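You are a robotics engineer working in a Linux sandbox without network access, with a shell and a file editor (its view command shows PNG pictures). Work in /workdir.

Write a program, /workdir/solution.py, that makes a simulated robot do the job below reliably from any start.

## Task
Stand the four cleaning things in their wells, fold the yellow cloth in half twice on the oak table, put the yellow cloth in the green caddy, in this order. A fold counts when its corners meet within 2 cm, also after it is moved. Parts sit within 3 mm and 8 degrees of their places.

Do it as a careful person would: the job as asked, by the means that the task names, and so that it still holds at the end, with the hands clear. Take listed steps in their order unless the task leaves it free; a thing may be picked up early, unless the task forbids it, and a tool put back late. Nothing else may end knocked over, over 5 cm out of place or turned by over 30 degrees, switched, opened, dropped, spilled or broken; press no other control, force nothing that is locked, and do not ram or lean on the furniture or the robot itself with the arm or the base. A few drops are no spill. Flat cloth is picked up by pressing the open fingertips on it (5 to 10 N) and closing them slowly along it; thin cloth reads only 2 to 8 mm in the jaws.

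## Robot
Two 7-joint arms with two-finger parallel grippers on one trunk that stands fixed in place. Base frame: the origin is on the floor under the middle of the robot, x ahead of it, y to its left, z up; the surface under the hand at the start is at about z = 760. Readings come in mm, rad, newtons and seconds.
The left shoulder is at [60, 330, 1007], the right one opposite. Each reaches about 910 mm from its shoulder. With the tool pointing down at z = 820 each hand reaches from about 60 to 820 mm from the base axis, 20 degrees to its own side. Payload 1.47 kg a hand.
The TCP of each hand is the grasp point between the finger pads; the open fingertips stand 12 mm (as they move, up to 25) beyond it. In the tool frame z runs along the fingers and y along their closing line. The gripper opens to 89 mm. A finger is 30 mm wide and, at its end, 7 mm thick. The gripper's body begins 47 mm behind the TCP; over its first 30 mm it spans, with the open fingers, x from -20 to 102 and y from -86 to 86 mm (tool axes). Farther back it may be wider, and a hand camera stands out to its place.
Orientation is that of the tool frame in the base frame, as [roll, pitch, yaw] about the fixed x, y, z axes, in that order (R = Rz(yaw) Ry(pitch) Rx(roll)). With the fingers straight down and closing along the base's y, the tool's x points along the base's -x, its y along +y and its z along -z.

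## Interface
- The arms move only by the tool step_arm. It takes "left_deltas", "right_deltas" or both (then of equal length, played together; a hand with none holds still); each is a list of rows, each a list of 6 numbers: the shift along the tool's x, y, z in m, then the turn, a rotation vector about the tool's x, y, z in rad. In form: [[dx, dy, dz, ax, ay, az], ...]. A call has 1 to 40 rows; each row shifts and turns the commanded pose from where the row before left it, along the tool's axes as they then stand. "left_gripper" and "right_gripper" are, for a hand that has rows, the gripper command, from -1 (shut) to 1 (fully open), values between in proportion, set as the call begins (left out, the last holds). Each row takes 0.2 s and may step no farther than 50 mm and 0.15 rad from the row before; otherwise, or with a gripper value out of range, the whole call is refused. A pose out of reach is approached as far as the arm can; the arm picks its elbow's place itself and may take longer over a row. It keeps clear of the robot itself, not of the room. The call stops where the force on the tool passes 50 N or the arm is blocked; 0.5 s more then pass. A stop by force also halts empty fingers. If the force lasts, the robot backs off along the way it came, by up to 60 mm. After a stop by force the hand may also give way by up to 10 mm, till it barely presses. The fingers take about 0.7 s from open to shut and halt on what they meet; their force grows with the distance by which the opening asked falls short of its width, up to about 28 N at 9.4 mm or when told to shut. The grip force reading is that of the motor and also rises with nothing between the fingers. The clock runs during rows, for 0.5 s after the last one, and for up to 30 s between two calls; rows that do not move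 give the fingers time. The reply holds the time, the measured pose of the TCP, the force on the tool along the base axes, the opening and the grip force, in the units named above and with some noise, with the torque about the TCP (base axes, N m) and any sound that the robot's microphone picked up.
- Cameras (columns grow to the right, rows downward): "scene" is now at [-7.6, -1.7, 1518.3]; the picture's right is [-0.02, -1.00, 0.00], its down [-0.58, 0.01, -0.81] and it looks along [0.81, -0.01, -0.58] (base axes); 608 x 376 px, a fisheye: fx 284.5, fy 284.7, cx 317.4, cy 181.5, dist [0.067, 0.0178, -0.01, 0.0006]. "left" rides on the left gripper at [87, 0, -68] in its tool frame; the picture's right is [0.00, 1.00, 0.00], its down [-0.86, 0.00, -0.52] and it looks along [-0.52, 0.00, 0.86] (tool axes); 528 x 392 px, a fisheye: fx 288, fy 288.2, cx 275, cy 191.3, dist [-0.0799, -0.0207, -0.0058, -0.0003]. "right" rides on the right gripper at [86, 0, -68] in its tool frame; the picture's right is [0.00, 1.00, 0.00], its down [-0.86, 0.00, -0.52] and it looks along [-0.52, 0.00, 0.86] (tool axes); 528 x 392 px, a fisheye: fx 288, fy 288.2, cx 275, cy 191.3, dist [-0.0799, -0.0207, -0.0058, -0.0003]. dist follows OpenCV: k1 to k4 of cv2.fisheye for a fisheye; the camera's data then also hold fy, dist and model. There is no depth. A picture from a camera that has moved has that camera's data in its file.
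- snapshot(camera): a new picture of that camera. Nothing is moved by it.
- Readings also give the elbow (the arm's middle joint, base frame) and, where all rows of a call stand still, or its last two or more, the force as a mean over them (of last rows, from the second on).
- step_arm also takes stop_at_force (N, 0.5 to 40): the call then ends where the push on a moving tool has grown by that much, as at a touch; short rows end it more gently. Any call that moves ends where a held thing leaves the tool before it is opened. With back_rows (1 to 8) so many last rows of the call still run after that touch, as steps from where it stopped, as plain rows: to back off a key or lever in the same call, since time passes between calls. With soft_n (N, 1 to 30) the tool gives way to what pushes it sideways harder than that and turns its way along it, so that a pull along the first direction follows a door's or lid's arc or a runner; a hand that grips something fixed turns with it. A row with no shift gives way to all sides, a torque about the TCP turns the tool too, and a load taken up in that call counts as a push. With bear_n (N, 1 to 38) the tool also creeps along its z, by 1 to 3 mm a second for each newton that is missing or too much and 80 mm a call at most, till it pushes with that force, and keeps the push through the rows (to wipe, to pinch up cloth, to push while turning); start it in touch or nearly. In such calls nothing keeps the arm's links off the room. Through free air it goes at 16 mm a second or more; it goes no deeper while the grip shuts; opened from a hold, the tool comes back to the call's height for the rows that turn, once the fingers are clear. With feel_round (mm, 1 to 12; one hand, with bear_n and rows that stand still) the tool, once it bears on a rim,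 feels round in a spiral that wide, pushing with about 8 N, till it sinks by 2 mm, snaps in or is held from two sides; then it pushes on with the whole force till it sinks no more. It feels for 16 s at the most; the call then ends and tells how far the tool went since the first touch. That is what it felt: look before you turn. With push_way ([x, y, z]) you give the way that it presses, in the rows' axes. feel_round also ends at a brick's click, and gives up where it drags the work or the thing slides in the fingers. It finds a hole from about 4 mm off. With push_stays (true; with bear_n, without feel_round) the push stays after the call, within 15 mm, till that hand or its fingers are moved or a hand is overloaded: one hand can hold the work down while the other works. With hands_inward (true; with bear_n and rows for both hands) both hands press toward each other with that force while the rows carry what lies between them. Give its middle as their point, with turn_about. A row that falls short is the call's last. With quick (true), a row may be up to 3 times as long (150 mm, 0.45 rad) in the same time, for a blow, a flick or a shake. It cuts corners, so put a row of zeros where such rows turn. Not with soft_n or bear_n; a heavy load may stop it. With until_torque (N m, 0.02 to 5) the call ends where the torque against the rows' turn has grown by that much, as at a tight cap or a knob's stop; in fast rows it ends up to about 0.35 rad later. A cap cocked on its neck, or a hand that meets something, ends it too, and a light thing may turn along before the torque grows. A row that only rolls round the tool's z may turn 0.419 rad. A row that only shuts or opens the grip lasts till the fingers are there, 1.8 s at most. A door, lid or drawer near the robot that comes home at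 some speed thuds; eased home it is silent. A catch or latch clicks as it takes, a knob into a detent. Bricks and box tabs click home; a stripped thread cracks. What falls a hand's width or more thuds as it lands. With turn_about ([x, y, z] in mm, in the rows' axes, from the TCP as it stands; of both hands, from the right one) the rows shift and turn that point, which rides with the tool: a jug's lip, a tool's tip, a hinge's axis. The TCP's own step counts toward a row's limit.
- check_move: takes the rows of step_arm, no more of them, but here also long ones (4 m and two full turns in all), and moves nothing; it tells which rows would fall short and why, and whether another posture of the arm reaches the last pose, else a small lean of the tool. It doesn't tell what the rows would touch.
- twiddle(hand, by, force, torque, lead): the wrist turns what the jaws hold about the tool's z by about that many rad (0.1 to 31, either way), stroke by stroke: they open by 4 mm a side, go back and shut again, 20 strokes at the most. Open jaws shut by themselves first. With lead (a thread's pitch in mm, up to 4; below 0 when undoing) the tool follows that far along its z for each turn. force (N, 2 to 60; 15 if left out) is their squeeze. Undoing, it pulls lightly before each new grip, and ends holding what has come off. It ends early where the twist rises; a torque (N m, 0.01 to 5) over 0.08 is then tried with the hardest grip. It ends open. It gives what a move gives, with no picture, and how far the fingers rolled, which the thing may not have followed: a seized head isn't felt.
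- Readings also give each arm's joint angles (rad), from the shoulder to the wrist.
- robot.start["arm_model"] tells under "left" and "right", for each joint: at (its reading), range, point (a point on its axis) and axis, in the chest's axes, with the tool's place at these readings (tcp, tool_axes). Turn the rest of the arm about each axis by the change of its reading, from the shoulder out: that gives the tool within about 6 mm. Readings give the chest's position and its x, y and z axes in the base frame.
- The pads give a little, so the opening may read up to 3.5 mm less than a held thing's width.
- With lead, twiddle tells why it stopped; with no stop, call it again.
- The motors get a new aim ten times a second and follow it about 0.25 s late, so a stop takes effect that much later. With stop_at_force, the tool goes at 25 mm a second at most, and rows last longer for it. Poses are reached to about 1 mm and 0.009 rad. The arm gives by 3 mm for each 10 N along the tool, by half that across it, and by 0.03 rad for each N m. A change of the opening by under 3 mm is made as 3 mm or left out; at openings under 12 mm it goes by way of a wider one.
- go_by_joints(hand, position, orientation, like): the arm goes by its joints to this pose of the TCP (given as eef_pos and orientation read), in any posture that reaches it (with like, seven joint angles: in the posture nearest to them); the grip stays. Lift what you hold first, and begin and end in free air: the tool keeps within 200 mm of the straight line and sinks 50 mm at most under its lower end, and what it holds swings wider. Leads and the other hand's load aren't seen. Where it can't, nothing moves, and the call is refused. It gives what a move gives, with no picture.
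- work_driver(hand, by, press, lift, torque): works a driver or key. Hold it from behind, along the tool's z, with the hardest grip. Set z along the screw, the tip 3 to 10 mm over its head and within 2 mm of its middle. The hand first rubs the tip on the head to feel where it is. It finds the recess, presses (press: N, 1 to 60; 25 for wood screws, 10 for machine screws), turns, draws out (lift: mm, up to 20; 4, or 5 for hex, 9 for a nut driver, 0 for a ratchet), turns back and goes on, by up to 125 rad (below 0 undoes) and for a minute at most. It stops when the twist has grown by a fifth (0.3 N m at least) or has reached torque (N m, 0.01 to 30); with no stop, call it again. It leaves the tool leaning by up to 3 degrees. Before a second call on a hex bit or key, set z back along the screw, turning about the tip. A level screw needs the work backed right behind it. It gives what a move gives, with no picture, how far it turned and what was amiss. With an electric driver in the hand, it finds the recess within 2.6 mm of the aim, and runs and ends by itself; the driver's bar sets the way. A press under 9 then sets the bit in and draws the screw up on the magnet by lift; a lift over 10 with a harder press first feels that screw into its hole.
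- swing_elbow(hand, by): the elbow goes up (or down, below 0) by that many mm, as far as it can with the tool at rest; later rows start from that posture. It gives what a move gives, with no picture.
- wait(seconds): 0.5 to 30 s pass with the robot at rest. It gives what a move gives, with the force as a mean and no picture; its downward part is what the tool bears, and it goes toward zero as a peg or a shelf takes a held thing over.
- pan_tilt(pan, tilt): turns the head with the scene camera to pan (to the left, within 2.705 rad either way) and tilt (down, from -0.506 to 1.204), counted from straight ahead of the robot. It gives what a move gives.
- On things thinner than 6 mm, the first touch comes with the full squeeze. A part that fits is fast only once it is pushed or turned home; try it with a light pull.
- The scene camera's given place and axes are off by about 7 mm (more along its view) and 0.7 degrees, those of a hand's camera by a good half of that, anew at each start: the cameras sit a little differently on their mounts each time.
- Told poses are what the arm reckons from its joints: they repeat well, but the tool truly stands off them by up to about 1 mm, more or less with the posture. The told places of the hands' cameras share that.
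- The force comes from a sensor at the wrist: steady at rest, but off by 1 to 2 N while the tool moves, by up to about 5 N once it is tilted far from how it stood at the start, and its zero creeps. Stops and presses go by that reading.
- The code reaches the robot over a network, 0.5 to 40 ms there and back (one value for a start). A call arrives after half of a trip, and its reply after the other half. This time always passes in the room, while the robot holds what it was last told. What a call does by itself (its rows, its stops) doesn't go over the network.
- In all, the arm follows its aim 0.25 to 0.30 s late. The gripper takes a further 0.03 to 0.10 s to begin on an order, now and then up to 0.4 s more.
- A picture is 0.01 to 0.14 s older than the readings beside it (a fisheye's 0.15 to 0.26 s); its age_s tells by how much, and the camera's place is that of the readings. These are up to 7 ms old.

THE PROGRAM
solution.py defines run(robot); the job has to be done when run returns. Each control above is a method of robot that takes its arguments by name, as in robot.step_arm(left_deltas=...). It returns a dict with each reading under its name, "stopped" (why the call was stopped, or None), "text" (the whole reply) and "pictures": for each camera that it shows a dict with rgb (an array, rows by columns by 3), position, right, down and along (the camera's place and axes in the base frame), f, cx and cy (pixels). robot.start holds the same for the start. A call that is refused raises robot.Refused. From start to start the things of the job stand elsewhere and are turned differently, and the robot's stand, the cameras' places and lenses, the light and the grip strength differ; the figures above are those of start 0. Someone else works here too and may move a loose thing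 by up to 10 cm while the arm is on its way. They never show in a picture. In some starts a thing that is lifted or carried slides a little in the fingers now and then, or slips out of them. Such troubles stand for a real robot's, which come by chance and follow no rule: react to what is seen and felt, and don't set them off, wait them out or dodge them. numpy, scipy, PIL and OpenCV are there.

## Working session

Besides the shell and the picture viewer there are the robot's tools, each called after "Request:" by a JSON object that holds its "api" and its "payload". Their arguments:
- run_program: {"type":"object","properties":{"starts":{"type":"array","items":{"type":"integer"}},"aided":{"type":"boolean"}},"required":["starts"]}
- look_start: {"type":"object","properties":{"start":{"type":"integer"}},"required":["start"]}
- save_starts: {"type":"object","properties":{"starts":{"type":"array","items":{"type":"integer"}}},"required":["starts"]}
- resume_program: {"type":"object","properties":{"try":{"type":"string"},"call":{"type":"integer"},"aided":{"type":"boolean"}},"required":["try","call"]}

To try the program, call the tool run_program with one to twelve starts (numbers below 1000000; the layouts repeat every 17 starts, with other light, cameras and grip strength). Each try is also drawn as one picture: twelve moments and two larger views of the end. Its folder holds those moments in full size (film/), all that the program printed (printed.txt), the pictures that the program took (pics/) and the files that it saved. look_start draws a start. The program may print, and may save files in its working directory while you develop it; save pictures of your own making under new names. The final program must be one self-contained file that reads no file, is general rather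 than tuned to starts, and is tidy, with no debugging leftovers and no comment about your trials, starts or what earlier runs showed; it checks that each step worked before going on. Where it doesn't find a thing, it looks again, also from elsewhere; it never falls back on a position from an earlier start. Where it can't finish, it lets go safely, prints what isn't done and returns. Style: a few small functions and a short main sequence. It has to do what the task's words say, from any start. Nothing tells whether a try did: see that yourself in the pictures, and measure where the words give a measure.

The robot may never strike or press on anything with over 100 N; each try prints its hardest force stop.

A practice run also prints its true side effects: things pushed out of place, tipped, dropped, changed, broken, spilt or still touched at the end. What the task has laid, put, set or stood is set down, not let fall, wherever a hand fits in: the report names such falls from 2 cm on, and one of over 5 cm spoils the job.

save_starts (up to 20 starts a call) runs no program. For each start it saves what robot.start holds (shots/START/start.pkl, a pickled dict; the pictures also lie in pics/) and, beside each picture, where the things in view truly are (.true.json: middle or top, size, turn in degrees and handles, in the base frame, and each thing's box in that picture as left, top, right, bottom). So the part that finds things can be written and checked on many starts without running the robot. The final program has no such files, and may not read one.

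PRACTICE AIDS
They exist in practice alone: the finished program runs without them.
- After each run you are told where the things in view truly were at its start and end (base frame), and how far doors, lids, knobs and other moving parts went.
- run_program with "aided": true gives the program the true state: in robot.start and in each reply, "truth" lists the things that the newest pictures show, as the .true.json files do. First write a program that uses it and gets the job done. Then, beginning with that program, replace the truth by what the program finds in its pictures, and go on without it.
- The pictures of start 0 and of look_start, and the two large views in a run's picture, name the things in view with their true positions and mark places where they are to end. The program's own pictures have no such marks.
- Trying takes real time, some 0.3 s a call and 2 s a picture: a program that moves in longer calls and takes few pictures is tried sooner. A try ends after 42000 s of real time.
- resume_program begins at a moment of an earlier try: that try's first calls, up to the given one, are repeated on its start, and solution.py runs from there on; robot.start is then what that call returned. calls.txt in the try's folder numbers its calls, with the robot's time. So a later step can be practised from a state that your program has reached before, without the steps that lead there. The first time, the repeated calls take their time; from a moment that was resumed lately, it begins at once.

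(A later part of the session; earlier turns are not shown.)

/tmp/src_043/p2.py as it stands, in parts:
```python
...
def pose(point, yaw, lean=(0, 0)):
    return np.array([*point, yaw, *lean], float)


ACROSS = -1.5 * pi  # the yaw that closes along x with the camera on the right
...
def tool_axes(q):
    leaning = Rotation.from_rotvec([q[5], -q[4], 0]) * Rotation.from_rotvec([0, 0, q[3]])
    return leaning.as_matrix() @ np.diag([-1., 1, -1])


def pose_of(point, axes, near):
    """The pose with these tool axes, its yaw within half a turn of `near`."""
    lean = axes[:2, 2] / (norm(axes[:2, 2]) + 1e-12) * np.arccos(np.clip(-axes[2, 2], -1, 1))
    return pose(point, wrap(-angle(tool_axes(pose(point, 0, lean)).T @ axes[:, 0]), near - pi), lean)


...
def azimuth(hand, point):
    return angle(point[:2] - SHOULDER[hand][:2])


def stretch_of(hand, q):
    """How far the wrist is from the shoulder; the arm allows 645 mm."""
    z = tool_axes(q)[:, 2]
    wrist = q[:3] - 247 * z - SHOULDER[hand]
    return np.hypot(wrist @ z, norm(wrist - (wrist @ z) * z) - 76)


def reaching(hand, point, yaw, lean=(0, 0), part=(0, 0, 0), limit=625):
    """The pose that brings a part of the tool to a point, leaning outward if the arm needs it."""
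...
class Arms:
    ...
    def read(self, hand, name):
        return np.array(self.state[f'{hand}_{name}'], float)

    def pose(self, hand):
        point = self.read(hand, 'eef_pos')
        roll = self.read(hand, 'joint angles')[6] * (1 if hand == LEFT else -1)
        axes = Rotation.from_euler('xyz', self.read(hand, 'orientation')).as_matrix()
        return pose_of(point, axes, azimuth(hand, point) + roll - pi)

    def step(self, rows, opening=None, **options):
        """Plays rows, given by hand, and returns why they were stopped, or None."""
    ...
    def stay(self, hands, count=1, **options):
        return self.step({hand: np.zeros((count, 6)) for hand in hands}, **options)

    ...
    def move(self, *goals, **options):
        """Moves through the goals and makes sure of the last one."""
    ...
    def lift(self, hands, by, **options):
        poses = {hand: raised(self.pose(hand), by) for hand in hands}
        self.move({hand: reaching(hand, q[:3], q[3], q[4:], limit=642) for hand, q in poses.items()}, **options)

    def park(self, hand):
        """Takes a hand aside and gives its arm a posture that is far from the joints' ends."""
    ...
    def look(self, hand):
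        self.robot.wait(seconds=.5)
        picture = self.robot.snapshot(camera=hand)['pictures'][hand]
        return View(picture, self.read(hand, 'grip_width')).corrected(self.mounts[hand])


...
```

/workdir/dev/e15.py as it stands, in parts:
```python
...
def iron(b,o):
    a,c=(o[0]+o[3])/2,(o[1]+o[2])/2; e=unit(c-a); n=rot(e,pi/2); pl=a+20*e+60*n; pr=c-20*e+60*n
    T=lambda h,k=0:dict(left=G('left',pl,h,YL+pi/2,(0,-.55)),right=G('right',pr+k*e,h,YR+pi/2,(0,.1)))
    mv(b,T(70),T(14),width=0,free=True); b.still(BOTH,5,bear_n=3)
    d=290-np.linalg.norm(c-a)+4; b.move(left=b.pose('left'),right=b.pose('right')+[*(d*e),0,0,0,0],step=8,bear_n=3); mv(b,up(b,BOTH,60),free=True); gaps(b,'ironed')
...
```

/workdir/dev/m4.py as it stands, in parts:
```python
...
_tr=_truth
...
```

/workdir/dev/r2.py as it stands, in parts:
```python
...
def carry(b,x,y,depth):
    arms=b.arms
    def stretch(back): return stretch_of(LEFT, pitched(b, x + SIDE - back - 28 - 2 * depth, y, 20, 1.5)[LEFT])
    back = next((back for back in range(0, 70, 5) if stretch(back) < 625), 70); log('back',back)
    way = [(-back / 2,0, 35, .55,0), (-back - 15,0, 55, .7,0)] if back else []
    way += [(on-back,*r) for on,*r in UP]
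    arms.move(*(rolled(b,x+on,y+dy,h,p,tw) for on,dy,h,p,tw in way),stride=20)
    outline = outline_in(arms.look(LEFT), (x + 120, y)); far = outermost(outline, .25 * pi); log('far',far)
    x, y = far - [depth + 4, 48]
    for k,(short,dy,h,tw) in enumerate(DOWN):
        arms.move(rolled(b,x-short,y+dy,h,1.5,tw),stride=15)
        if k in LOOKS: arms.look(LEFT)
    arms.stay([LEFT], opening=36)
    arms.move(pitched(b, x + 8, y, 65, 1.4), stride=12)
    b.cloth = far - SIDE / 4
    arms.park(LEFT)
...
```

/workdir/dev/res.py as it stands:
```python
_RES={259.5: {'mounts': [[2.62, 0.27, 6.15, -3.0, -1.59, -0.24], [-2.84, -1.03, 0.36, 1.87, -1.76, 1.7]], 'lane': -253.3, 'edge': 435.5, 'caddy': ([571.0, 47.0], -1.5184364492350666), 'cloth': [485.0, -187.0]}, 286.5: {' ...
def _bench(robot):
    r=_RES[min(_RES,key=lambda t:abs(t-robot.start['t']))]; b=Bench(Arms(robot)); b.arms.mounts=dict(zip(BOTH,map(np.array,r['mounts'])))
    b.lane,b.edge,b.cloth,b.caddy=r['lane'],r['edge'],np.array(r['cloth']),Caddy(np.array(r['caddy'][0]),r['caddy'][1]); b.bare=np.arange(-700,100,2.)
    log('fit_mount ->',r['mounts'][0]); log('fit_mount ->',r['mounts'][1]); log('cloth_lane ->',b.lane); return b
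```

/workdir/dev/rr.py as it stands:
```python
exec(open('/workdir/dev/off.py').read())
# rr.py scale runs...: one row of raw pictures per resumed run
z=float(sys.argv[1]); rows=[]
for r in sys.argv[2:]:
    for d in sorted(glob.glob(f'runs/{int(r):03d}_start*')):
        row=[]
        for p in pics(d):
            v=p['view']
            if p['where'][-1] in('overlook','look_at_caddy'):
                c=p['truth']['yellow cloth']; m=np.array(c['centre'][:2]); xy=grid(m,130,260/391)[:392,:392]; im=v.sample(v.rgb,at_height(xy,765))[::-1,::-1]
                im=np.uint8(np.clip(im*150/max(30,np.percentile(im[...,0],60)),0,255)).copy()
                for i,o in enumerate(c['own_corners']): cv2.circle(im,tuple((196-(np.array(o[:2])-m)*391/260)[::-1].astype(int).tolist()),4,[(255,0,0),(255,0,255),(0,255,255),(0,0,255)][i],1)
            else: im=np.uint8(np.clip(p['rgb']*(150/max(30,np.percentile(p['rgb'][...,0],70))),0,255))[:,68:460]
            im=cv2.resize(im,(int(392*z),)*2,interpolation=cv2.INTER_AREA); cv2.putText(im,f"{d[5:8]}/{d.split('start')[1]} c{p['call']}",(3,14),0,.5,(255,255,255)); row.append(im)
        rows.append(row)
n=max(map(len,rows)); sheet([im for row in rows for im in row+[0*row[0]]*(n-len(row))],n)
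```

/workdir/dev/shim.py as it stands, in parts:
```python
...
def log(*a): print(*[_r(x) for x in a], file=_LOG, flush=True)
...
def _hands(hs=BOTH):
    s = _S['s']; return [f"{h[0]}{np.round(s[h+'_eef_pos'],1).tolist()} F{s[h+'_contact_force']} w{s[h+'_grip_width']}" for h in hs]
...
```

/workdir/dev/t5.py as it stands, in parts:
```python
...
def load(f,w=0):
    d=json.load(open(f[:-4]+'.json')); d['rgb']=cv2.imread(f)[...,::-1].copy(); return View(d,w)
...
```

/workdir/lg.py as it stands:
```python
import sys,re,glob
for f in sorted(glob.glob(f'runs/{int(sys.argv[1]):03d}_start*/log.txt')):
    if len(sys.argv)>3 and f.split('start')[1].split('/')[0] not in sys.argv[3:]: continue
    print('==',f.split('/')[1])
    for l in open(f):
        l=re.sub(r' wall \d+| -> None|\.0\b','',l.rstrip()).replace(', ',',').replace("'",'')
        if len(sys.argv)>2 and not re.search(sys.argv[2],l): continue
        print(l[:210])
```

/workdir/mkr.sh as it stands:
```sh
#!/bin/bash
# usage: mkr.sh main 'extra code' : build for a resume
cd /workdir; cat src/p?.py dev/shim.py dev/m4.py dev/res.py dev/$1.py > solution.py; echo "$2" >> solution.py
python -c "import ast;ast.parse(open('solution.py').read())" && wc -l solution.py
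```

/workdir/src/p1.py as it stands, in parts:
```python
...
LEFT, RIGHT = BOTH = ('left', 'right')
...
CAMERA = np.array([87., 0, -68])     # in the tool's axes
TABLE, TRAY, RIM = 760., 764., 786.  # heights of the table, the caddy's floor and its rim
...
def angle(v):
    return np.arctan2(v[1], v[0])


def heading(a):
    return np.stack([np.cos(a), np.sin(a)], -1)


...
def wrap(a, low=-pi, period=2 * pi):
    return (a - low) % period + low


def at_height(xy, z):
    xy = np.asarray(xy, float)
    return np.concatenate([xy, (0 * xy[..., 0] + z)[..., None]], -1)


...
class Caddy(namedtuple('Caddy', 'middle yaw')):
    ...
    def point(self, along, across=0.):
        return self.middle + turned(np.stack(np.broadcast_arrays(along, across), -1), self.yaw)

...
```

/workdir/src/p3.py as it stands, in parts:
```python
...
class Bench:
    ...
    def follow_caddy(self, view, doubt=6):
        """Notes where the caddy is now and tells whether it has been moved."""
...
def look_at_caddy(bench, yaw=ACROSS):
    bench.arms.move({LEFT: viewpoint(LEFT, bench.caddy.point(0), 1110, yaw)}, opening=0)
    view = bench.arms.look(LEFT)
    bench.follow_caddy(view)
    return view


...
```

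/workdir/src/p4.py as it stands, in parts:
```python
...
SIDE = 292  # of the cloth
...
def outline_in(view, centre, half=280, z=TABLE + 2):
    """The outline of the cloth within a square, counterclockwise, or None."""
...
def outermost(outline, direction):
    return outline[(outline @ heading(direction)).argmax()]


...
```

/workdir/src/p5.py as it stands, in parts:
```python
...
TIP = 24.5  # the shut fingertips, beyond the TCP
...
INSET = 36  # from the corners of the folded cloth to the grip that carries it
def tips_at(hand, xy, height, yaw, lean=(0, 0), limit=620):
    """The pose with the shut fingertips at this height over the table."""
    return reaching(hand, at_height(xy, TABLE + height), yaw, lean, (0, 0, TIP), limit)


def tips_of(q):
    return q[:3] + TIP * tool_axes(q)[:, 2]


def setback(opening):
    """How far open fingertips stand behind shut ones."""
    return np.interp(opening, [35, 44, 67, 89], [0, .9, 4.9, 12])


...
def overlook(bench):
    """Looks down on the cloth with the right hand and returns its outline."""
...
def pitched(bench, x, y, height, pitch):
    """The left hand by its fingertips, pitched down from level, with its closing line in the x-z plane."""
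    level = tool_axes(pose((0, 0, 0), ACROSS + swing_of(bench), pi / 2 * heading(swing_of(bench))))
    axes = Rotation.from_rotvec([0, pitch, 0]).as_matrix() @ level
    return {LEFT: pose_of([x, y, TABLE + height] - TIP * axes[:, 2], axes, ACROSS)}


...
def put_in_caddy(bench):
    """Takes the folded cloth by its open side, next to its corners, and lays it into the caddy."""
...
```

View /workdir/v/a.png

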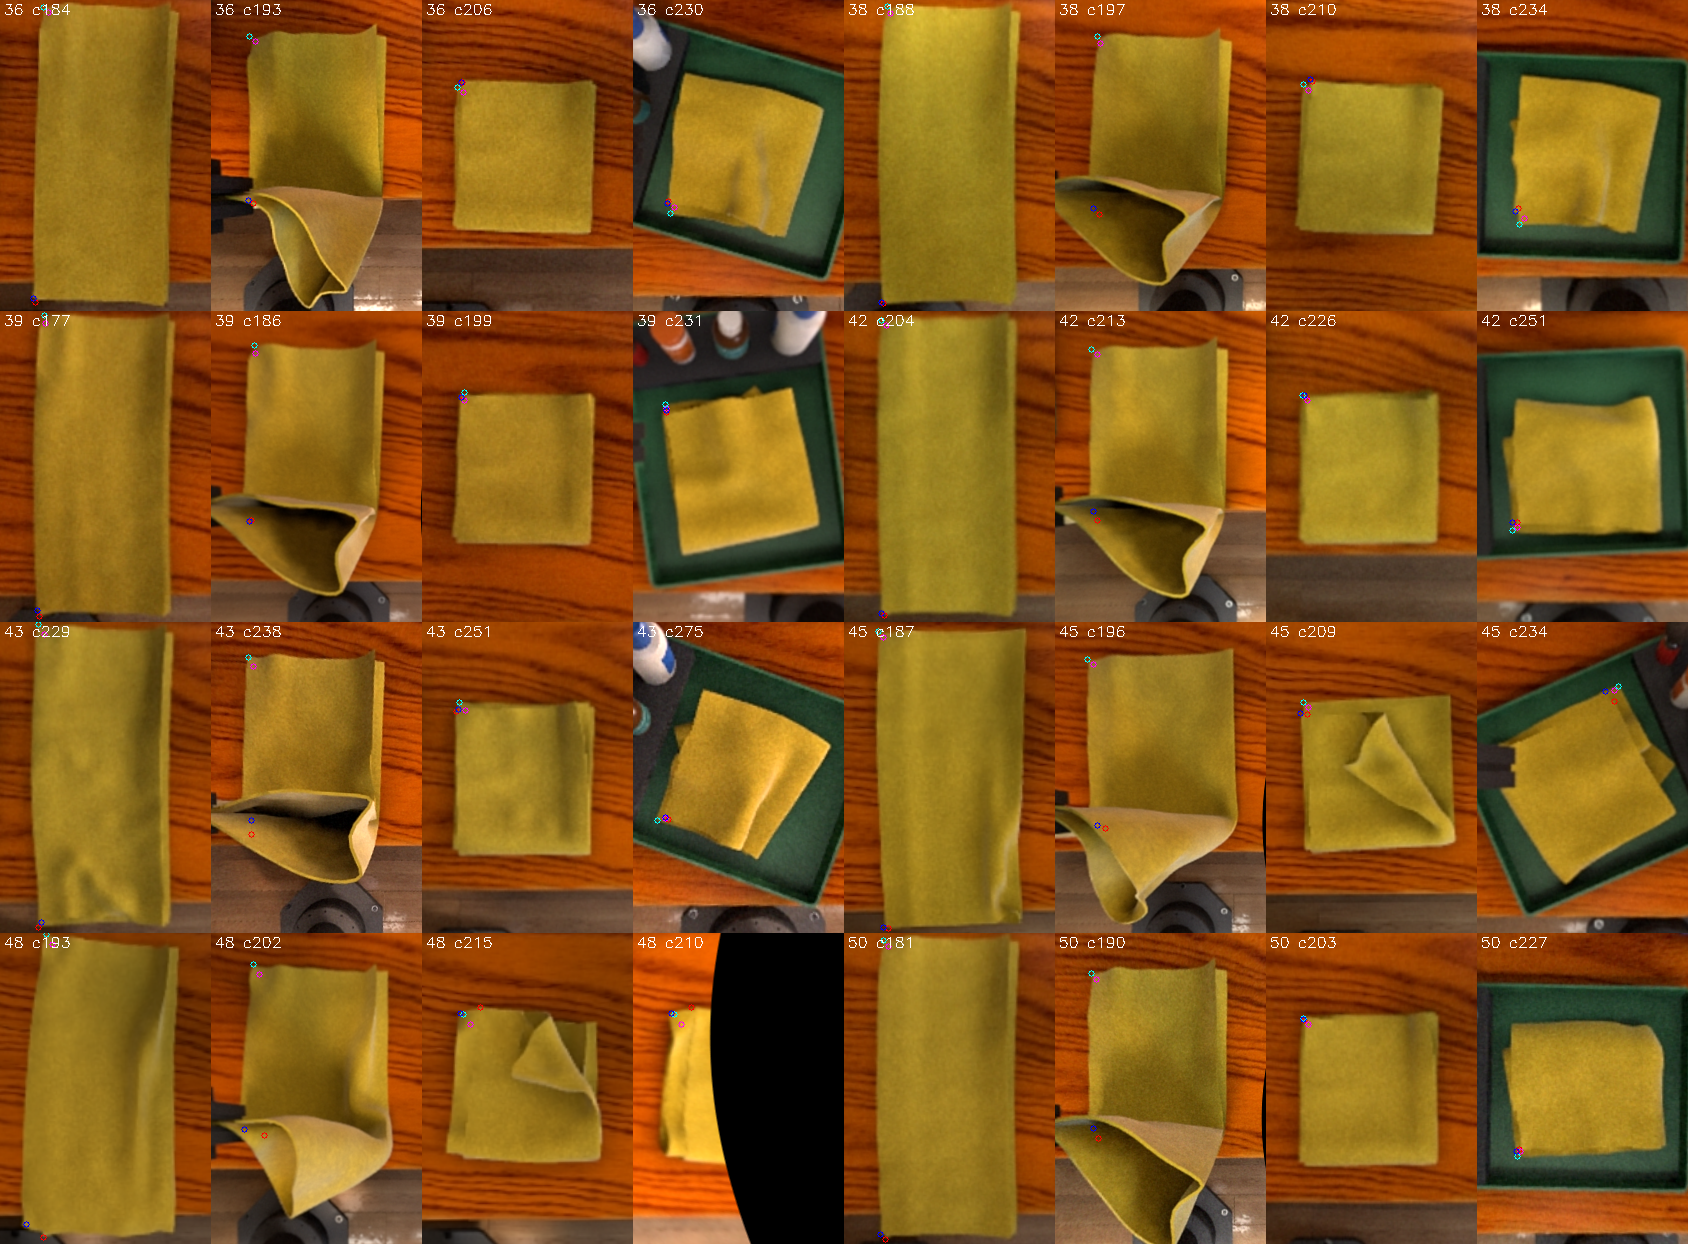

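```bash
cd /workdir
head -3 runs/044_start66/calls.txt; tail -3 runs/044_start66/calls.txt
python - <<'E'
import json,glob
for l in range(17):
    for f in glob.glob(f'/workdir/shots/{l}/pics/*scene*.true.json'):
        j=json.load(open(f)); j=j if isinstance(j,list) else j.get('things',j)
        print(l,[(x['centre'][:2],x['yaw']) for x in j if x['name']=='green caddy' and 'centre' in x],end='; ')
E
cat > dev/r3.py <<'E'
_DEPTH={259.5:32,286.5:25.5,316.5:23}
def rolled(bench,x,y,height,pitch,roll=0):
    q=pitched(bench,x,y,height,pitch)[LEFT]; tip=tips_of(q)
    for extra in np.arange(0,.8,.03):
        A=Rotation.from_rotvec([-roll-extra,0,0]).as_matrix()@tool_axes(q)
        r=pose_of(tip-TIP*A[:,2],A,ACROSS)
        if stretch_of(LEFT,r)<632: break
    return {LEFT:r}
def carry(b,x,y,depth):
    arms=b.arms
    def stretch(back): return stretch_of(LEFT, pitched(b, x + SIDE - back - 28 - 2 * depth, y, 20, 1.5)[LEFT])
    back = next((back for back in range(0, 70, 5) if stretch(back) < 625), 70); log('back',back)
    way = [(-back / 2, 35, .55), (-back - 15, 55, .7)] if back else []
    way += [(-back - 20 * (back > 0), 85, 1), (10 - back, 120, 1.3), (60 - back, 125, 1.5)]
    arms.move(*(pitched(b, x + on, y, height, pitch) for on, height, pitch in way), stride=20)
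    outline = outline_in(arms.look(LEFT), (x + 120, y)); far = outermost(outline, .25 * pi); log('far',far)
    x, y = far - [depth + 4, 48]
    arms.move(*(pitched(b, x - short, y, height, 1.5) for short, height in ((55, 100), (15, 55), (0, 20))), stride=15)
    arms.look(LEFT)
    arms.stay([LEFT], opening=SWEEP_OPEN)
    for k,(dx,dy,h) in enumerate(SWEEP):
        arms.move(rolled(b,x+dx,y+dy,h,1.5),stride=15); log('   sweep',*_hands([LEFT]))
        if k==0: arms.look(LEFT)
    b.cloth = far - SIDE / 4
    arms.park(LEFT)
def watch_tray(b):
    yaw=wrap(b.caddy.yaw+pi,-2*pi)
    b.arms.move({RIGHT:reaching(RIGHT,at_height(b.caddy.point(29+270),900),yaw,.6*heading(yaw),CAMERA)},opening=88)
def lay_in_tray(b):
    arms=b.arms; tray=b.caddy.point(29); yaw=wrap(b.caddy.yaw+FLIP*pi,azimuth(LEFT,tray)-2*pi); way=heading(yaw+SENSE*pi/2)
    def laying(on,height,lean=0):
        return {LEFT: tips_at(LEFT, tray + on * way + (SIDE / 4 - INSET) * heading(yaw), TRAY - TABLE + height, yaw, -lean * way, 640)}
    arms.move({LEFT: tips_at(LEFT, arms.pose(LEFT)[:2] + [0, 40], 270, ACROSS)}, laying(LAY[0][0][0], 270), stride=30)
    watch_tray(b)
    for part in LAY:
        arms.move(*(laying(*p) for p in part),stride=18); log('   lay',*_hands([LEFT])); arms.look(RIGHT)
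    arms.stay([LEFT], opening=22); log('   open',*_hands([LEFT]))
    for p in OUT: arms.move(laying(*p),stride=15); log('   out',*_hands([LEFT]))
    arms.look(RIGHT)
SWEEP_OPEN=30; SWEEP=[(-5,-45,16),(-5,-110,18),(0,-115,70)]
FLIP=0; SENSE=-1
LAY=[[(-62,150,.1)],[(-62,128,.2),(-30,100,.4)],[(0,68,.5),(28,36,.45),(48,10,.35)]]; OUT=[(62,26,.35),(74,55,.35),(74,170,.2)]
def _body(robot):
    b=_bench(robot); x,y,_=tips_of(b.arms.pose(LEFT))
    carry(b,x,y,_DEPTH[min(_DEPTH,key=lambda t:abs(t-robot.start['t']))]); overlook(b); log('RESULT',*_tr('overlook',[]))
    if globals().get('TRANSFER',1): put_in_caddy(b); log('CADDY',*_tr('caddy',[]))
E
./mkr.sh r3 ''
```

```text
1 1.0 s step_arm
2 3.8 s step_arm
3 4.8 s wait
180 280.1 s step_arm
181 281.2 s wait
182 281.2 s snapshot
0 [([556.0, 246.0], -87.0)]; 1 [([561.0, 137.0], 74.0)]; 2 [([591.0, 18.0], -105.0)]; 3 [([554.0, 147.0], -94.0)]; 4 [([454.0, 161.0], -90.0)]; 5 [([532.0, 247.0], -172.0)]; 6 [([534.0, 80.0], -98.0)]; 7 [([597.0, 51.0], -94.0)]; 8 [([640.0, 100.0], -86.0)]; 9 [([589.0, 88.0], -104.0)]; 10 [([552.0, 147.0], -91.0)]; 11 [([575.0, 162.0], 114.0)]; 12 [([568.0, -21.0], -81.0)]; 13 [([546.0, 8.0], -89.0)]; 14 [([554.0, 6.0], 180.0)]; 15 [([571.0, 46.0], -87.0)]; 16 [([585.0, 153.0], -90.0)]; 1232 solution.py
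```

Request:
{"api": "resume_program", "payload": {"try": "043_start66", "call": 165, "aided": true}}

```text
start 66: the program ran to its end; ended at 291 s after 25 calls; force stops 0; side effects: none; picture: runs/045_start66/film.png
truly, at the start (base frame, mm): green caddy middle [571.0, 46.0, 773.0], turned -87.0 degrees; screen spray middle [623.0, 341.0, 818.0], turned 77.0 degrees; alcohol bottle middle [566.0, 255.0, 805.0], turned 153.0 degrees; swab tube middle [761.0, 267.0, 804.0], turned -140.0 degrees; lens brush middle [802.0, 322.0, 805.0], turned -115.0 degrees; yellow cloth middle [579.0, -235.0, 776.0], its own corners [[555.0, -160.0, 761.0], [535.0, -248.0, 761.0], [624.0, -362.0, 761.0], [650.0, -136.0, 761.0]], 29% lying open; green caddy top [573.0, 17.0, 764.0], turned -87.0 degrees; fan tester switch middle [755.0, -42.0, 788.0], turned to -9.0 degrees (shut -9.0, open 9.0); fan tester middle [790.0, -50.0, 776.0], turned -90.0 degrees; fan tester battery middle [832.0, -50.0, 771.0], turned -90.0 degrees
truly, at the end (base frame, mm): green caddy middle [571.0, 47.0, 773.0], turned -87.0 degrees; screen spray middle [633.0, 144.0, 822.0], turned 75.0 degrees; alcohol bottle middle [576.0, 141.0, 809.0], turned -130.0 degrees; swab tube middle [529.0, 139.0, 808.0], turned -132.0 degrees; lens brush middle [487.0, 137.0, 809.0], turned -166.0 degrees; yellow cloth middle [530.0, -213.0, 766.0], its own corners [[619.0, -226.0, 767.0], [597.0, -131.0, 761.0], [605.0, -128.0, 761.0], [618.0, -191.0, 764.0]], 30% lying open; oak table top [970.0, -420.0, 760.0], turned -90.0 degrees; green caddy top [572.0, 18.0, 764.0], turned -87.0 degrees; mains connector middle [765.0, 74.0, 767.0], turned 0.0 degrees; fan tester switch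 middle [755.0, -42.0, 788.0], turned to -9.0 degrees (shut -9.0, open 9.0); fan tester middle [790.0, -50.0, 776.0], turned -90.0 degrees; load switch middle [879.0, 81.0, 818.0], turned to -9.0 degrees (shut -9.0, open 9.0)
truly, parts that move: fan tester switch turns from -9 (shut) to 9 (open) degrees: -9 at the start, -9 to -9 on the way, -9 at the end; current dial turns from 0 (shut) to 240 (open) degrees: -0 at the start, -0 to -0 on the way, -0 at the end; load switch turns from -9 (shut) to 9 (open) degrees: -9 at the start, -9 to -9 on the way, -9 at the end
```

```bash
cd /workdir; python lg.py 45 | cut -c1-190 | tail -n +5; python dev/rr.py 0.9 45 && python - <<'E'
import cv2,numpy as np
im=cv2.imread('/workdir/v/a.png'); h=im.shape[0]; n=im.shape[1]//h; T=[im[:,i*h:(i+1)*h] for i in range(n)]; T+=[0*T[0]]*(-n%4)
cv2.imwrite('/workdir/v/a.png',np.vstack([np.hstack(T[i:i+4]) for i in range(0,len(T),4)]))
E
```

```text
back 60
far [600.4,-118]
   sweep l[557.8,-208.3,800] F[0.1,0.4,-0.3] w29.7
   sweep l[557.9,-267.9,801.8] F[0.1,-0.1,0.1] w29.7
   sweep l[561.9,-272.2,851.2] F[-0.5,-0.3,-1] w29.7
RESULT T [[619,-226,767],[597,-131,761],[605,-128,761],[618,-191,764]] gaps [35,9,98,64] max 99 0.3
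XX check_fold Failed(the corners do not meet) line [931] l[470.2,130.1,1000] F[-0.7,0,0] w0 r[418.8,-215,1064.1] F[-0.2,-0.4,0] w0 c 25
XX put_in_caddy Failed(the corners do not meet) line [1038,937,931] l[470.2,130.1,1000] F[-0.7,0,0] w0 r[418.8,-215,1064.1] F[-0.2,-0.4,0] w0 T [[619,-226,767],[597,-131,761],[605,-128,761],
EXC [File "solution.py",line 937,in turn_to_edge,File "solution.py",line 1129,in g,File "solution.py",line 931,in check_fold,<run_path>.Failed: the corners do not meet]
END t 291
```

View /workdir/v/a.png

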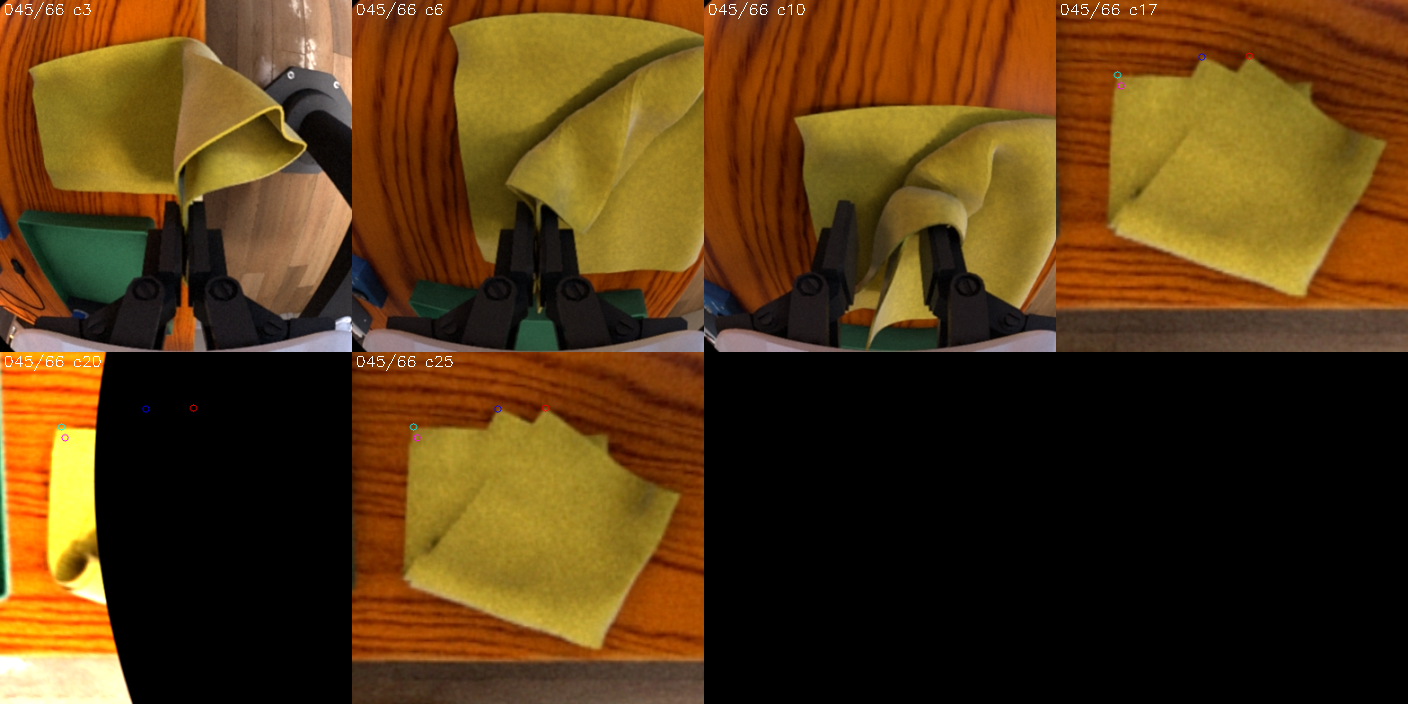

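```bash
cd /workdir
cat > v.sh <<'E'
#!/bin/bash
# v.sh RUN [cols] [scale]: log and pictures of a resumed run
cd /workdir; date; python lg.py $1 | cut -c1-190 | tail -n +5; python dev/rr.py ${3:-0.9} $1 && python - <<F
import cv2,numpy as np
im=cv2.imread('/workdir/v/a.png'); h=im.shape[0]; n=im.shape[1]//h; c=${2:-4}; T=[im[:,i*h:(i+1)*h] for i in range(n)]; T+=[0*T[0]]*(-n%c)
cv2.imwrite('/workdir/v/a.png',np.vstack([np.hstack(T[i:i+c]) for i in range(0,len(T),c)]))
F
E
chmod +x v.sh; python - <<'E'
s=open('/workdir/dev/r3.py').read()
a=s.index("    arms.look(LEFT)\n    arms.stay([LEFT], opening=SWEEP_OPEN)"); b=s.index("    b.cloth = far - SIDE / 4")
s=s[:a]+"    arms.stay([LEFT], opening=36)\n    arms.move(pitched(b, x + 8, y, 65, 1.4), stride=12)\n"+s[b:]
s=s.replace("def watch_tray",'''def iron(arms,start,way,force=3):
    yaw=wrap(angle(way)+pi/2,-1.5*pi,pi)
    arms.move({RIGHT:tips_at(RIGHT,start,60,yaw)},{RIGHT:tips_at(RIGHT,start,10,yaw)},opening=0)
    arms.stay([RIGHT],6,bear_n=force); log('   iron',*_hands([RIGHT]))
    for k in range(8):
        arms.step({RIGHT:[[*tool_axes(arms.pose(RIGHT)).T@[*way*5.5/1000,setback(11*k+11)*0-(setback(11*k+11)-setback(11*k))/1000],0,0,0],[0]*6]},opening=11*(k+1),bear_n=force)
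        if k in(3,7): log('   iron',*_hands([RIGHT])); arms.look(RIGHT)
    arms.lift([RIGHT],60,stride=25)
def watch_tray''')
s=s.replace("overlook(b); log('RESULT',*_tr('overlook',[]))","o=overlook(b); log('RESULT',*_tr('overlook',[]))\n    for st,w in IRON: iron(b.arms,outermost(o,.25*pi)-st,heading(w)); overlook(b); log('IRONED',*_tr('overlook',[]))")
s=s.replace("FLIP=0","IRON=[((92,62),-1.08)]; FLIP=0")
open('/workdir/dev/r3.py','w').write(s)
E
./mkr.sh r3 ''
```

```text
1238 solution.py
```

Request:
{"api": "resume_program", "payload": {"try": "043_start66", "call": 165, "aided": true}}

```text
start 66: the program ran to its end; ended at 363 s after 71 calls; force stops 0; side effects: none; picture: runs/046_start66/film.png
truly, at the start (base frame, mm): green caddy middle [571.0, 46.0, 773.0], turned -87.0 degrees; screen spray middle [623.0, 341.0, 818.0], turned 77.0 degrees; alcohol bottle middle [566.0, 255.0, 805.0], turned 153.0 degrees; swab tube middle [761.0, 267.0, 804.0], turned -140.0 degrees; lens brush middle [802.0, 322.0, 805.0], turned -115.0 degrees; yellow cloth middle [579.0, -235.0, 776.0], its own corners [[555.0, -160.0, 761.0], [535.0, -248.0, 761.0], [624.0, -362.0, 761.0], [650.0, -136.0, 761.0]], 29% lying open; green caddy top [573.0, 17.0, 764.0], turned -87.0 degrees; fan tester switch middle [755.0, -42.0, 788.0], turned to -9.0 degrees (shut -9.0, open 9.0); fan tester middle [790.0, -50.0, 776.0], turned -90.0 degrees; fan tester battery middle [832.0, -50.0, 771.0], turned -90.0 degrees
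truly, at the end (base frame, mm): green caddy middle [571.0, 47.0, 773.0], turned -87.0 degrees; screen spray middle [633.0, 144.0, 822.0], turned 75.0 degrees; alcohol bottle middle [576.0, 141.0, 809.0], turned -130.0 degrees; swab tube middle [529.0, 139.0, 808.0], turned -132.0 degrees; lens brush middle [487.0, 137.0, 809.0], turned -166.0 degrees; yellow cloth middle [571.0, 9.0, 773.0], its own corners [[498.0, -46.0, 765.0], [511.0, -50.0, 771.0], [507.0, -62.0, 772.0], [499.0, -53.0, 767.0]], 23% lying open; oak table top [970.0, -420.0, 760.0], turned -90.0 degrees; green caddy top [572.0, 18.0, 764.0], turned -87.0 degrees; fan tester switch middle [755.0, -42.0, 788.0], turned to -9.0 degrees (shut -9.0, open 9.0); fan tester middle [790.0, -50.0, 776.0], turned -90.0 degrees; fan tester battery middle [832.0, -50.0, 771.0], turned -90.0 degrees; mains connector middle [765.0, 74.0, 767.0], turned 0.0 degrees; current dial middle [877.0, 23.0, 825.0], turned to -0.0 degrees (shut 0.0, open 240.0); load switch middle [879.0, 81.0, 818.0], turned to -9.0 degrees (shut -9.0, open 9.0); cross screwdriver middle [953.0, -260.0, 773.0], turned -29.0 degrees; base cover middle [891.0, -368.0, 800.0], turned -94.0 degrees
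truly, parts that move: fan tester switch turns from -9 (shut) to 9 (open) degrees: -9 at the start, -9 to -9 on the way, -9 at the end; current dial turns from 0 (shut) to 240 (open) degrees: -0 at the start, -0 to -0 on the way, -0 at the end; load switch turns from -9 (shut) to 9 (open) degrees: -9 at the start, -9 to -9 on the way, -9 at the end; quiet fan rotor turns from 0 (shut) to 360 (open) degrees: 0 at the start, 0 to 0 on the way, 0 at the end
```

```bash
cd /workdir && ./v.sh 46 5 0.85
```

```text
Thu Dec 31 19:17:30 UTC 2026
back 60
far [600.4,-115]
RESULT T [[594,-113,767],[595,-119,761],[603,-115,762],[594,-110,764]] gaps [4,9,9,10] max 10 0.26
   iron r[510.7,-179.6,787.6] F[-0.7,-0.4,1.1] w0
   iron r[520.9,-198.9,787.1] F[-0.3,0,2.5] w43.6
   iron r[531.2,-218.7,776.7] F[-0.3,-0.1,0.5] w88.4
IRONED T [[597,-127,767],[602,-134,761],[610,-131,762],[602,-125,764]] gaps [6,9,10,10] max 14 0.27
check_fold -> [[537.6,-201.9],0.03,[153.6,152.5]] c 37 t 302.8
slide T [[411,-128,765],[421,-122,757],[418,-114,757],[411,-123,758]] gaps [9,9,14,11] max 18 0.27 c 41 t 312.3
square_up -> [417.7,-114.3] T [[411,-128,765],[421,-122,757],[418,-114,757],[411,-123,758]] gaps [9,9,14,11] max 18 0.27 c 44 t 316.5
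   shut 4.3 27.9
scoop -> [438.9,-150.3,23.2] T [[420,-130,788],[428,-123,782],[425,-115,784],[419,-124,788]] gaps [6,9,12,12] max 16 0.26 w 4.3 0 c 50 t 328.2
   lay l[633.7,-17.6,938.2] F[-0.4,-0.1,0.5] w4.3
   lay l[594.7,-20,886.4] F[-0.5,-0.3,0.1] w4.3
   lay l[517.7,-24.9,799.1] F[0,-0.2,3.4] w4.3
   open l[516.7,-24.8,797.1] F[-0.5,0.2,-0.2] w22.4
   out l[504.1,-24.8,813] F[-0.9,0.4,-0.4] w22.4
   out l[491.3,-25.4,841.5] F[-0.3,0.4,-0.2] w22.4
   out l[496,-25.4,958.8] F[-1,0.5,0] w22.4
check_fold -> [[574.5,9.5],-0.05,[146.8,151.3]] c 71 t 363.4
put_in_caddy T [[498,-46,765],[511,-50,771],[507,-62,772],[499,-53,767]] gaps [7,13,15,13] max 20 0.23 c 71 t 363.4
CADDY T [571,47] 4.76
END t 363.4
```

View /workdir/v/a.png

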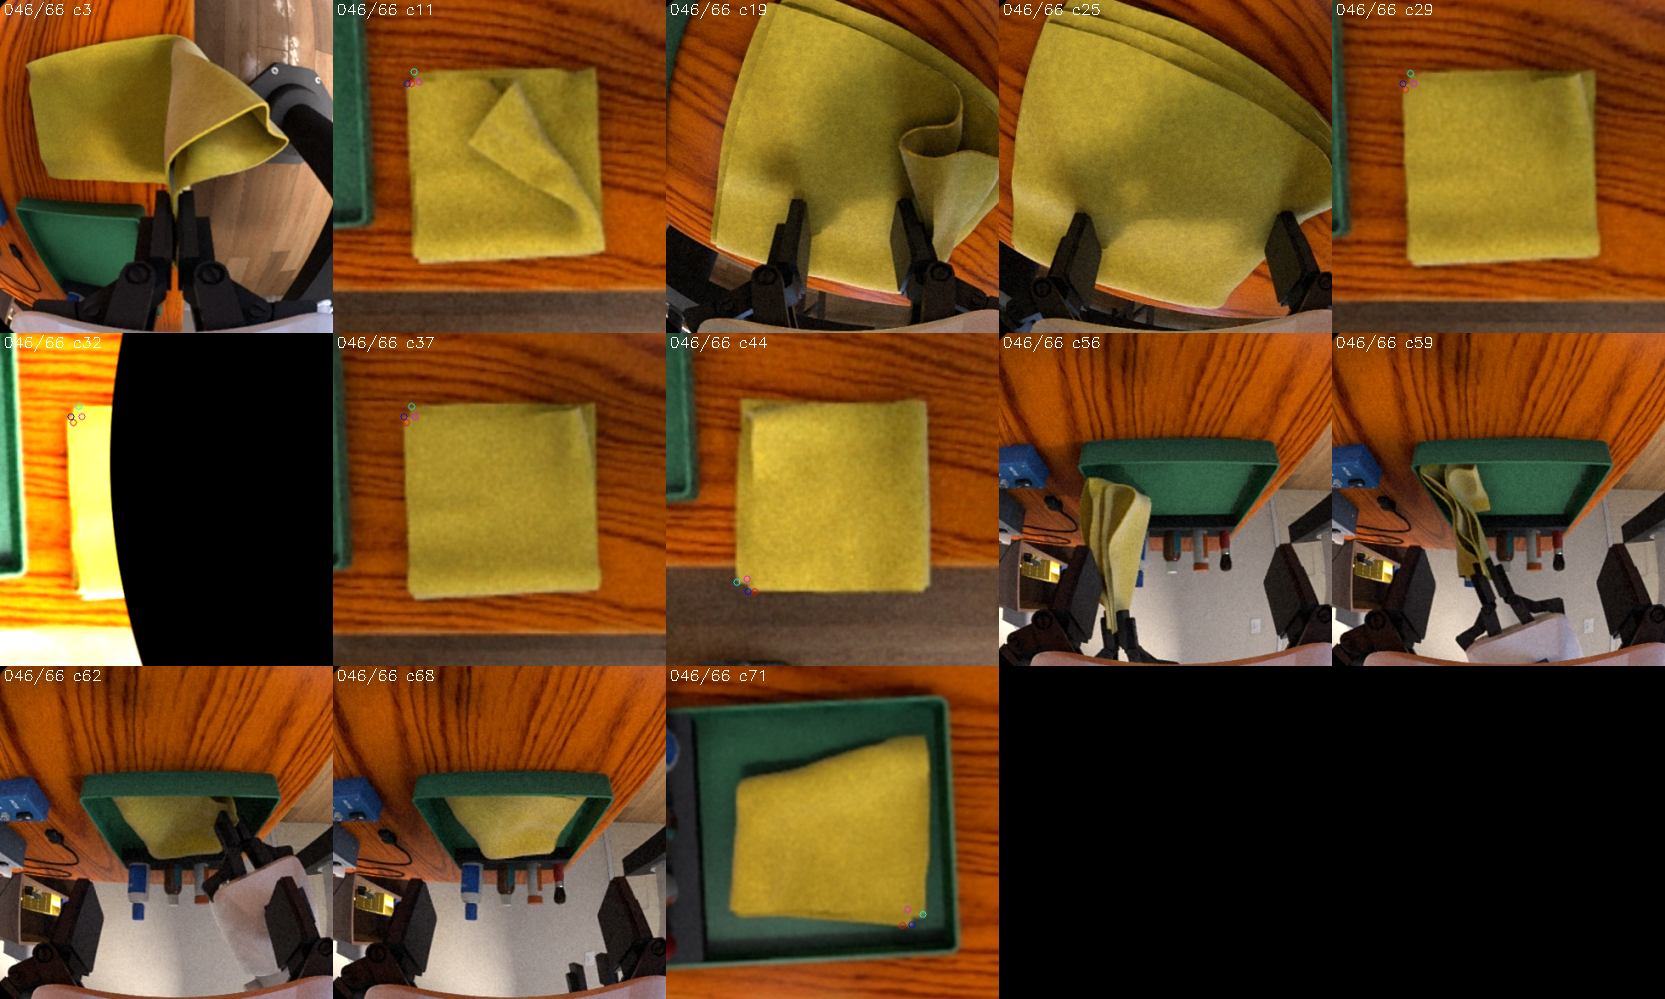

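```bash
cd /workdir
grep -n "328.2" runs/046_start66/calls.txt; cat > dev/r4.py <<'E'
def watch_tray(b):
    yaw=wrap(b.caddy.yaw+pi,-2*pi)
    b.arms.move({RIGHT:reaching(RIGHT,at_height(b.caddy.point(29+270),900),yaw,.6*heading(yaw),CAMERA)},opening=88)
def lay_in_tray(b):
    arms=b.arms
    def laying(on,height,lean=0,turn=0):
        tray=b.caddy.point(29); yaw=wrap(b.caddy.yaw,azimuth(LEFT,tray)-pi-.4,pi); way=heading(yaw-pi/2)
        return {LEFT: tips_at(LEFT, tray + on * way + (SIDE / 4 - INSET) * heading(yaw), TRAY - TABLE + height, yaw+turn, -lean * heading(yaw+turn-pi/2), 640)}
    arms.move({LEFT: tips_at(LEFT, arms.pose(LEFT)[:2] + [0, 40], 270, ACROSS)}, laying(LAY[0][0][0], 250), stride=30)
    c=b.caddy; log('moved',b.follow_caddy(arms.look(LEFT)),b.caddy.middle-c.middle)
    watch_tray(b)
    for part in LAY:
        arms.move(*(laying(*p) for p in part),stride=18); log('   lay',*_hands([LEFT])); arms.look(RIGHT)
    arms.stay([LEFT], opening=22)
    arms.move(*(laying(*p) for p in OUT),stride=15)
    arms.look(RIGHT)
LAY=[[(-120,145,0)],[(-70,120,.2),(-25,85,.4)],[(20,50,.45)],[(50,22,.4),(50,12,.35)]]; OUT=[(62,26,.35),(74,55,.35),(74,170,.2)]
def _body(robot):
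    bench=_bench(robot); x,y,_=tips_of(bench.arms.pose(LEFT))
    bench.arms.move(*(pitched(bench, x + on, y, height, pitch) for on, height, pitch in ((5, 60, .7), (35, 130, 1.2), (55, 200, 1.4))), stride=25)
    lay_in_tray(bench); look_at_caddy(bench); log('RESULT',*_tr('overlook',[]),*_tr('caddy',[]))
E
./mkr.sh r4 ''
```

```text
215:215 328.2 s step_arm
1207 solution.py
```

Request:
{"api": "resume_program", "payload": {"try": "046_start66", "call": 215, "aided": true}}

```text
start 66: the program ran to its end; ended at 367 s after 24 calls; force stops 0; side effects: none; picture: runs/047_start66/film.png
truly, at the start (base frame, mm): green caddy middle [571.0, 46.0, 773.0], turned -87.0 degrees; screen spray middle [623.0, 341.0, 818.0], turned 77.0 degrees; alcohol bottle middle [566.0, 255.0, 805.0], turned 153.0 degrees; swab tube middle [761.0, 267.0, 804.0], turned -140.0 degrees; lens brush middle [802.0, 322.0, 805.0], turned -115.0 degrees; yellow cloth middle [579.0, -235.0, 776.0], its own corners [[555.0, -160.0, 761.0], [535.0, -248.0, 761.0], [624.0, -362.0, 761.0], [650.0, -136.0, 761.0]], 29% lying open; green caddy top [573.0, 17.0, 764.0], turned -87.0 degrees; fan tester switch middle [755.0, -42.0, 788.0], turned to -9.0 degrees (shut -9.0, open 9.0); fan tester middle [790.0, -50.0, 776.0], turned -90.0 degrees; fan tester battery middle [832.0, -50.0, 771.0], turned -90.0 degrees
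truly, at the end (base frame, mm): green caddy middle [559.0, 44.0, 773.0], turned -91.0 degrees; screen spray middle [627.0, 138.0, 822.0], turned 77.0 degrees; alcohol bottle middle [572.0, 139.0, 809.0], turned -132.0 degrees; swab tube middle [524.0, 139.0, 808.0], turned -126.0 degrees; lens brush middle [483.0, 139.0, 809.0], turned -169.0 degrees; yellow cloth middle [533.0, 2.0, 776.0], its own corners [[466.0, -39.0, 793.0], [471.0, -39.0, 791.0], [468.0, -53.0, 791.0], [468.0, -44.0, 794.0]], 20% lying open; oak table top [970.0, -420.0, 760.0], turned -90.0 degrees; green caddy top [559.0, 15.0, 764.0], turned -91.0 degrees; fan tester switch middle [755.0, -42.0, 788.0], turned to -9.0 degrees (shut -9.0, open 9.0); fan tester middle [790.0, -50.0, 776.0], turned -90.0 degrees; fan tester battery middle [832.0, -50.0, 771.0], turned -90.0 degrees; mains connector middle [765.0, 74.0, 767.0], turned 0.0 degrees; current dial middle [877.0, 23.0, 825.0], turned to -0.0 degrees (shut 0.0, open 240.0); load switch middle [879.0, 81.0, 818.0], turned to -9.0 degrees (shut -9.0, open 9.0); cross screwdriver middle [953.0, -260.0, 773.0], turned -29.0 degrees; base cover middle [891.0, -368.0, 800.0], turned -94.0 degrees
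truly, parts that move: fan tester switch turns from -9 (shut) to 9 (open) degrees: -9 at the start, -9 to -9 on the way, -9 at the end; current dial turns from 0 (shut) to 240 (open) degrees: -0 at the start, -0 to -0 on the way, -0 at the end; load switch turns from -9 (shut) to 9 (open) degrees: -9 at the start, -9 to -9 on the way, -9 at the end; quiet fan rotor turns from 0 (shut) to 360 (open) degrees: 0 at the start, 0 to 0 on the way, 0 at the end
```

```bash
cd /workdir && ./v.sh 47 4 0.95
```

```text
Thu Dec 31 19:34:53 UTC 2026
moved True [-21.6,67.2]
   lay l[666.6,-20.1,933.1] F[-0.7,0.1,-0.2] w4.3
   lay l[562.6,-20,872.4] F[-0.9,0.3,0.1] w4.3
   lay l[517.2,-20.7,835.5] F[-0.2,0.4,-0.2] w4.3
   lay l[491.1,-24.1,807.9] F[0.8,-0.1,7] w4.3
RESULT T [[466,-39,793],[471,-39,791],[468,-53,791],[468,-44,794]] gaps [5,14,5,9] max 14 0.2 T [559,44] 4.7
END t 367.3
```

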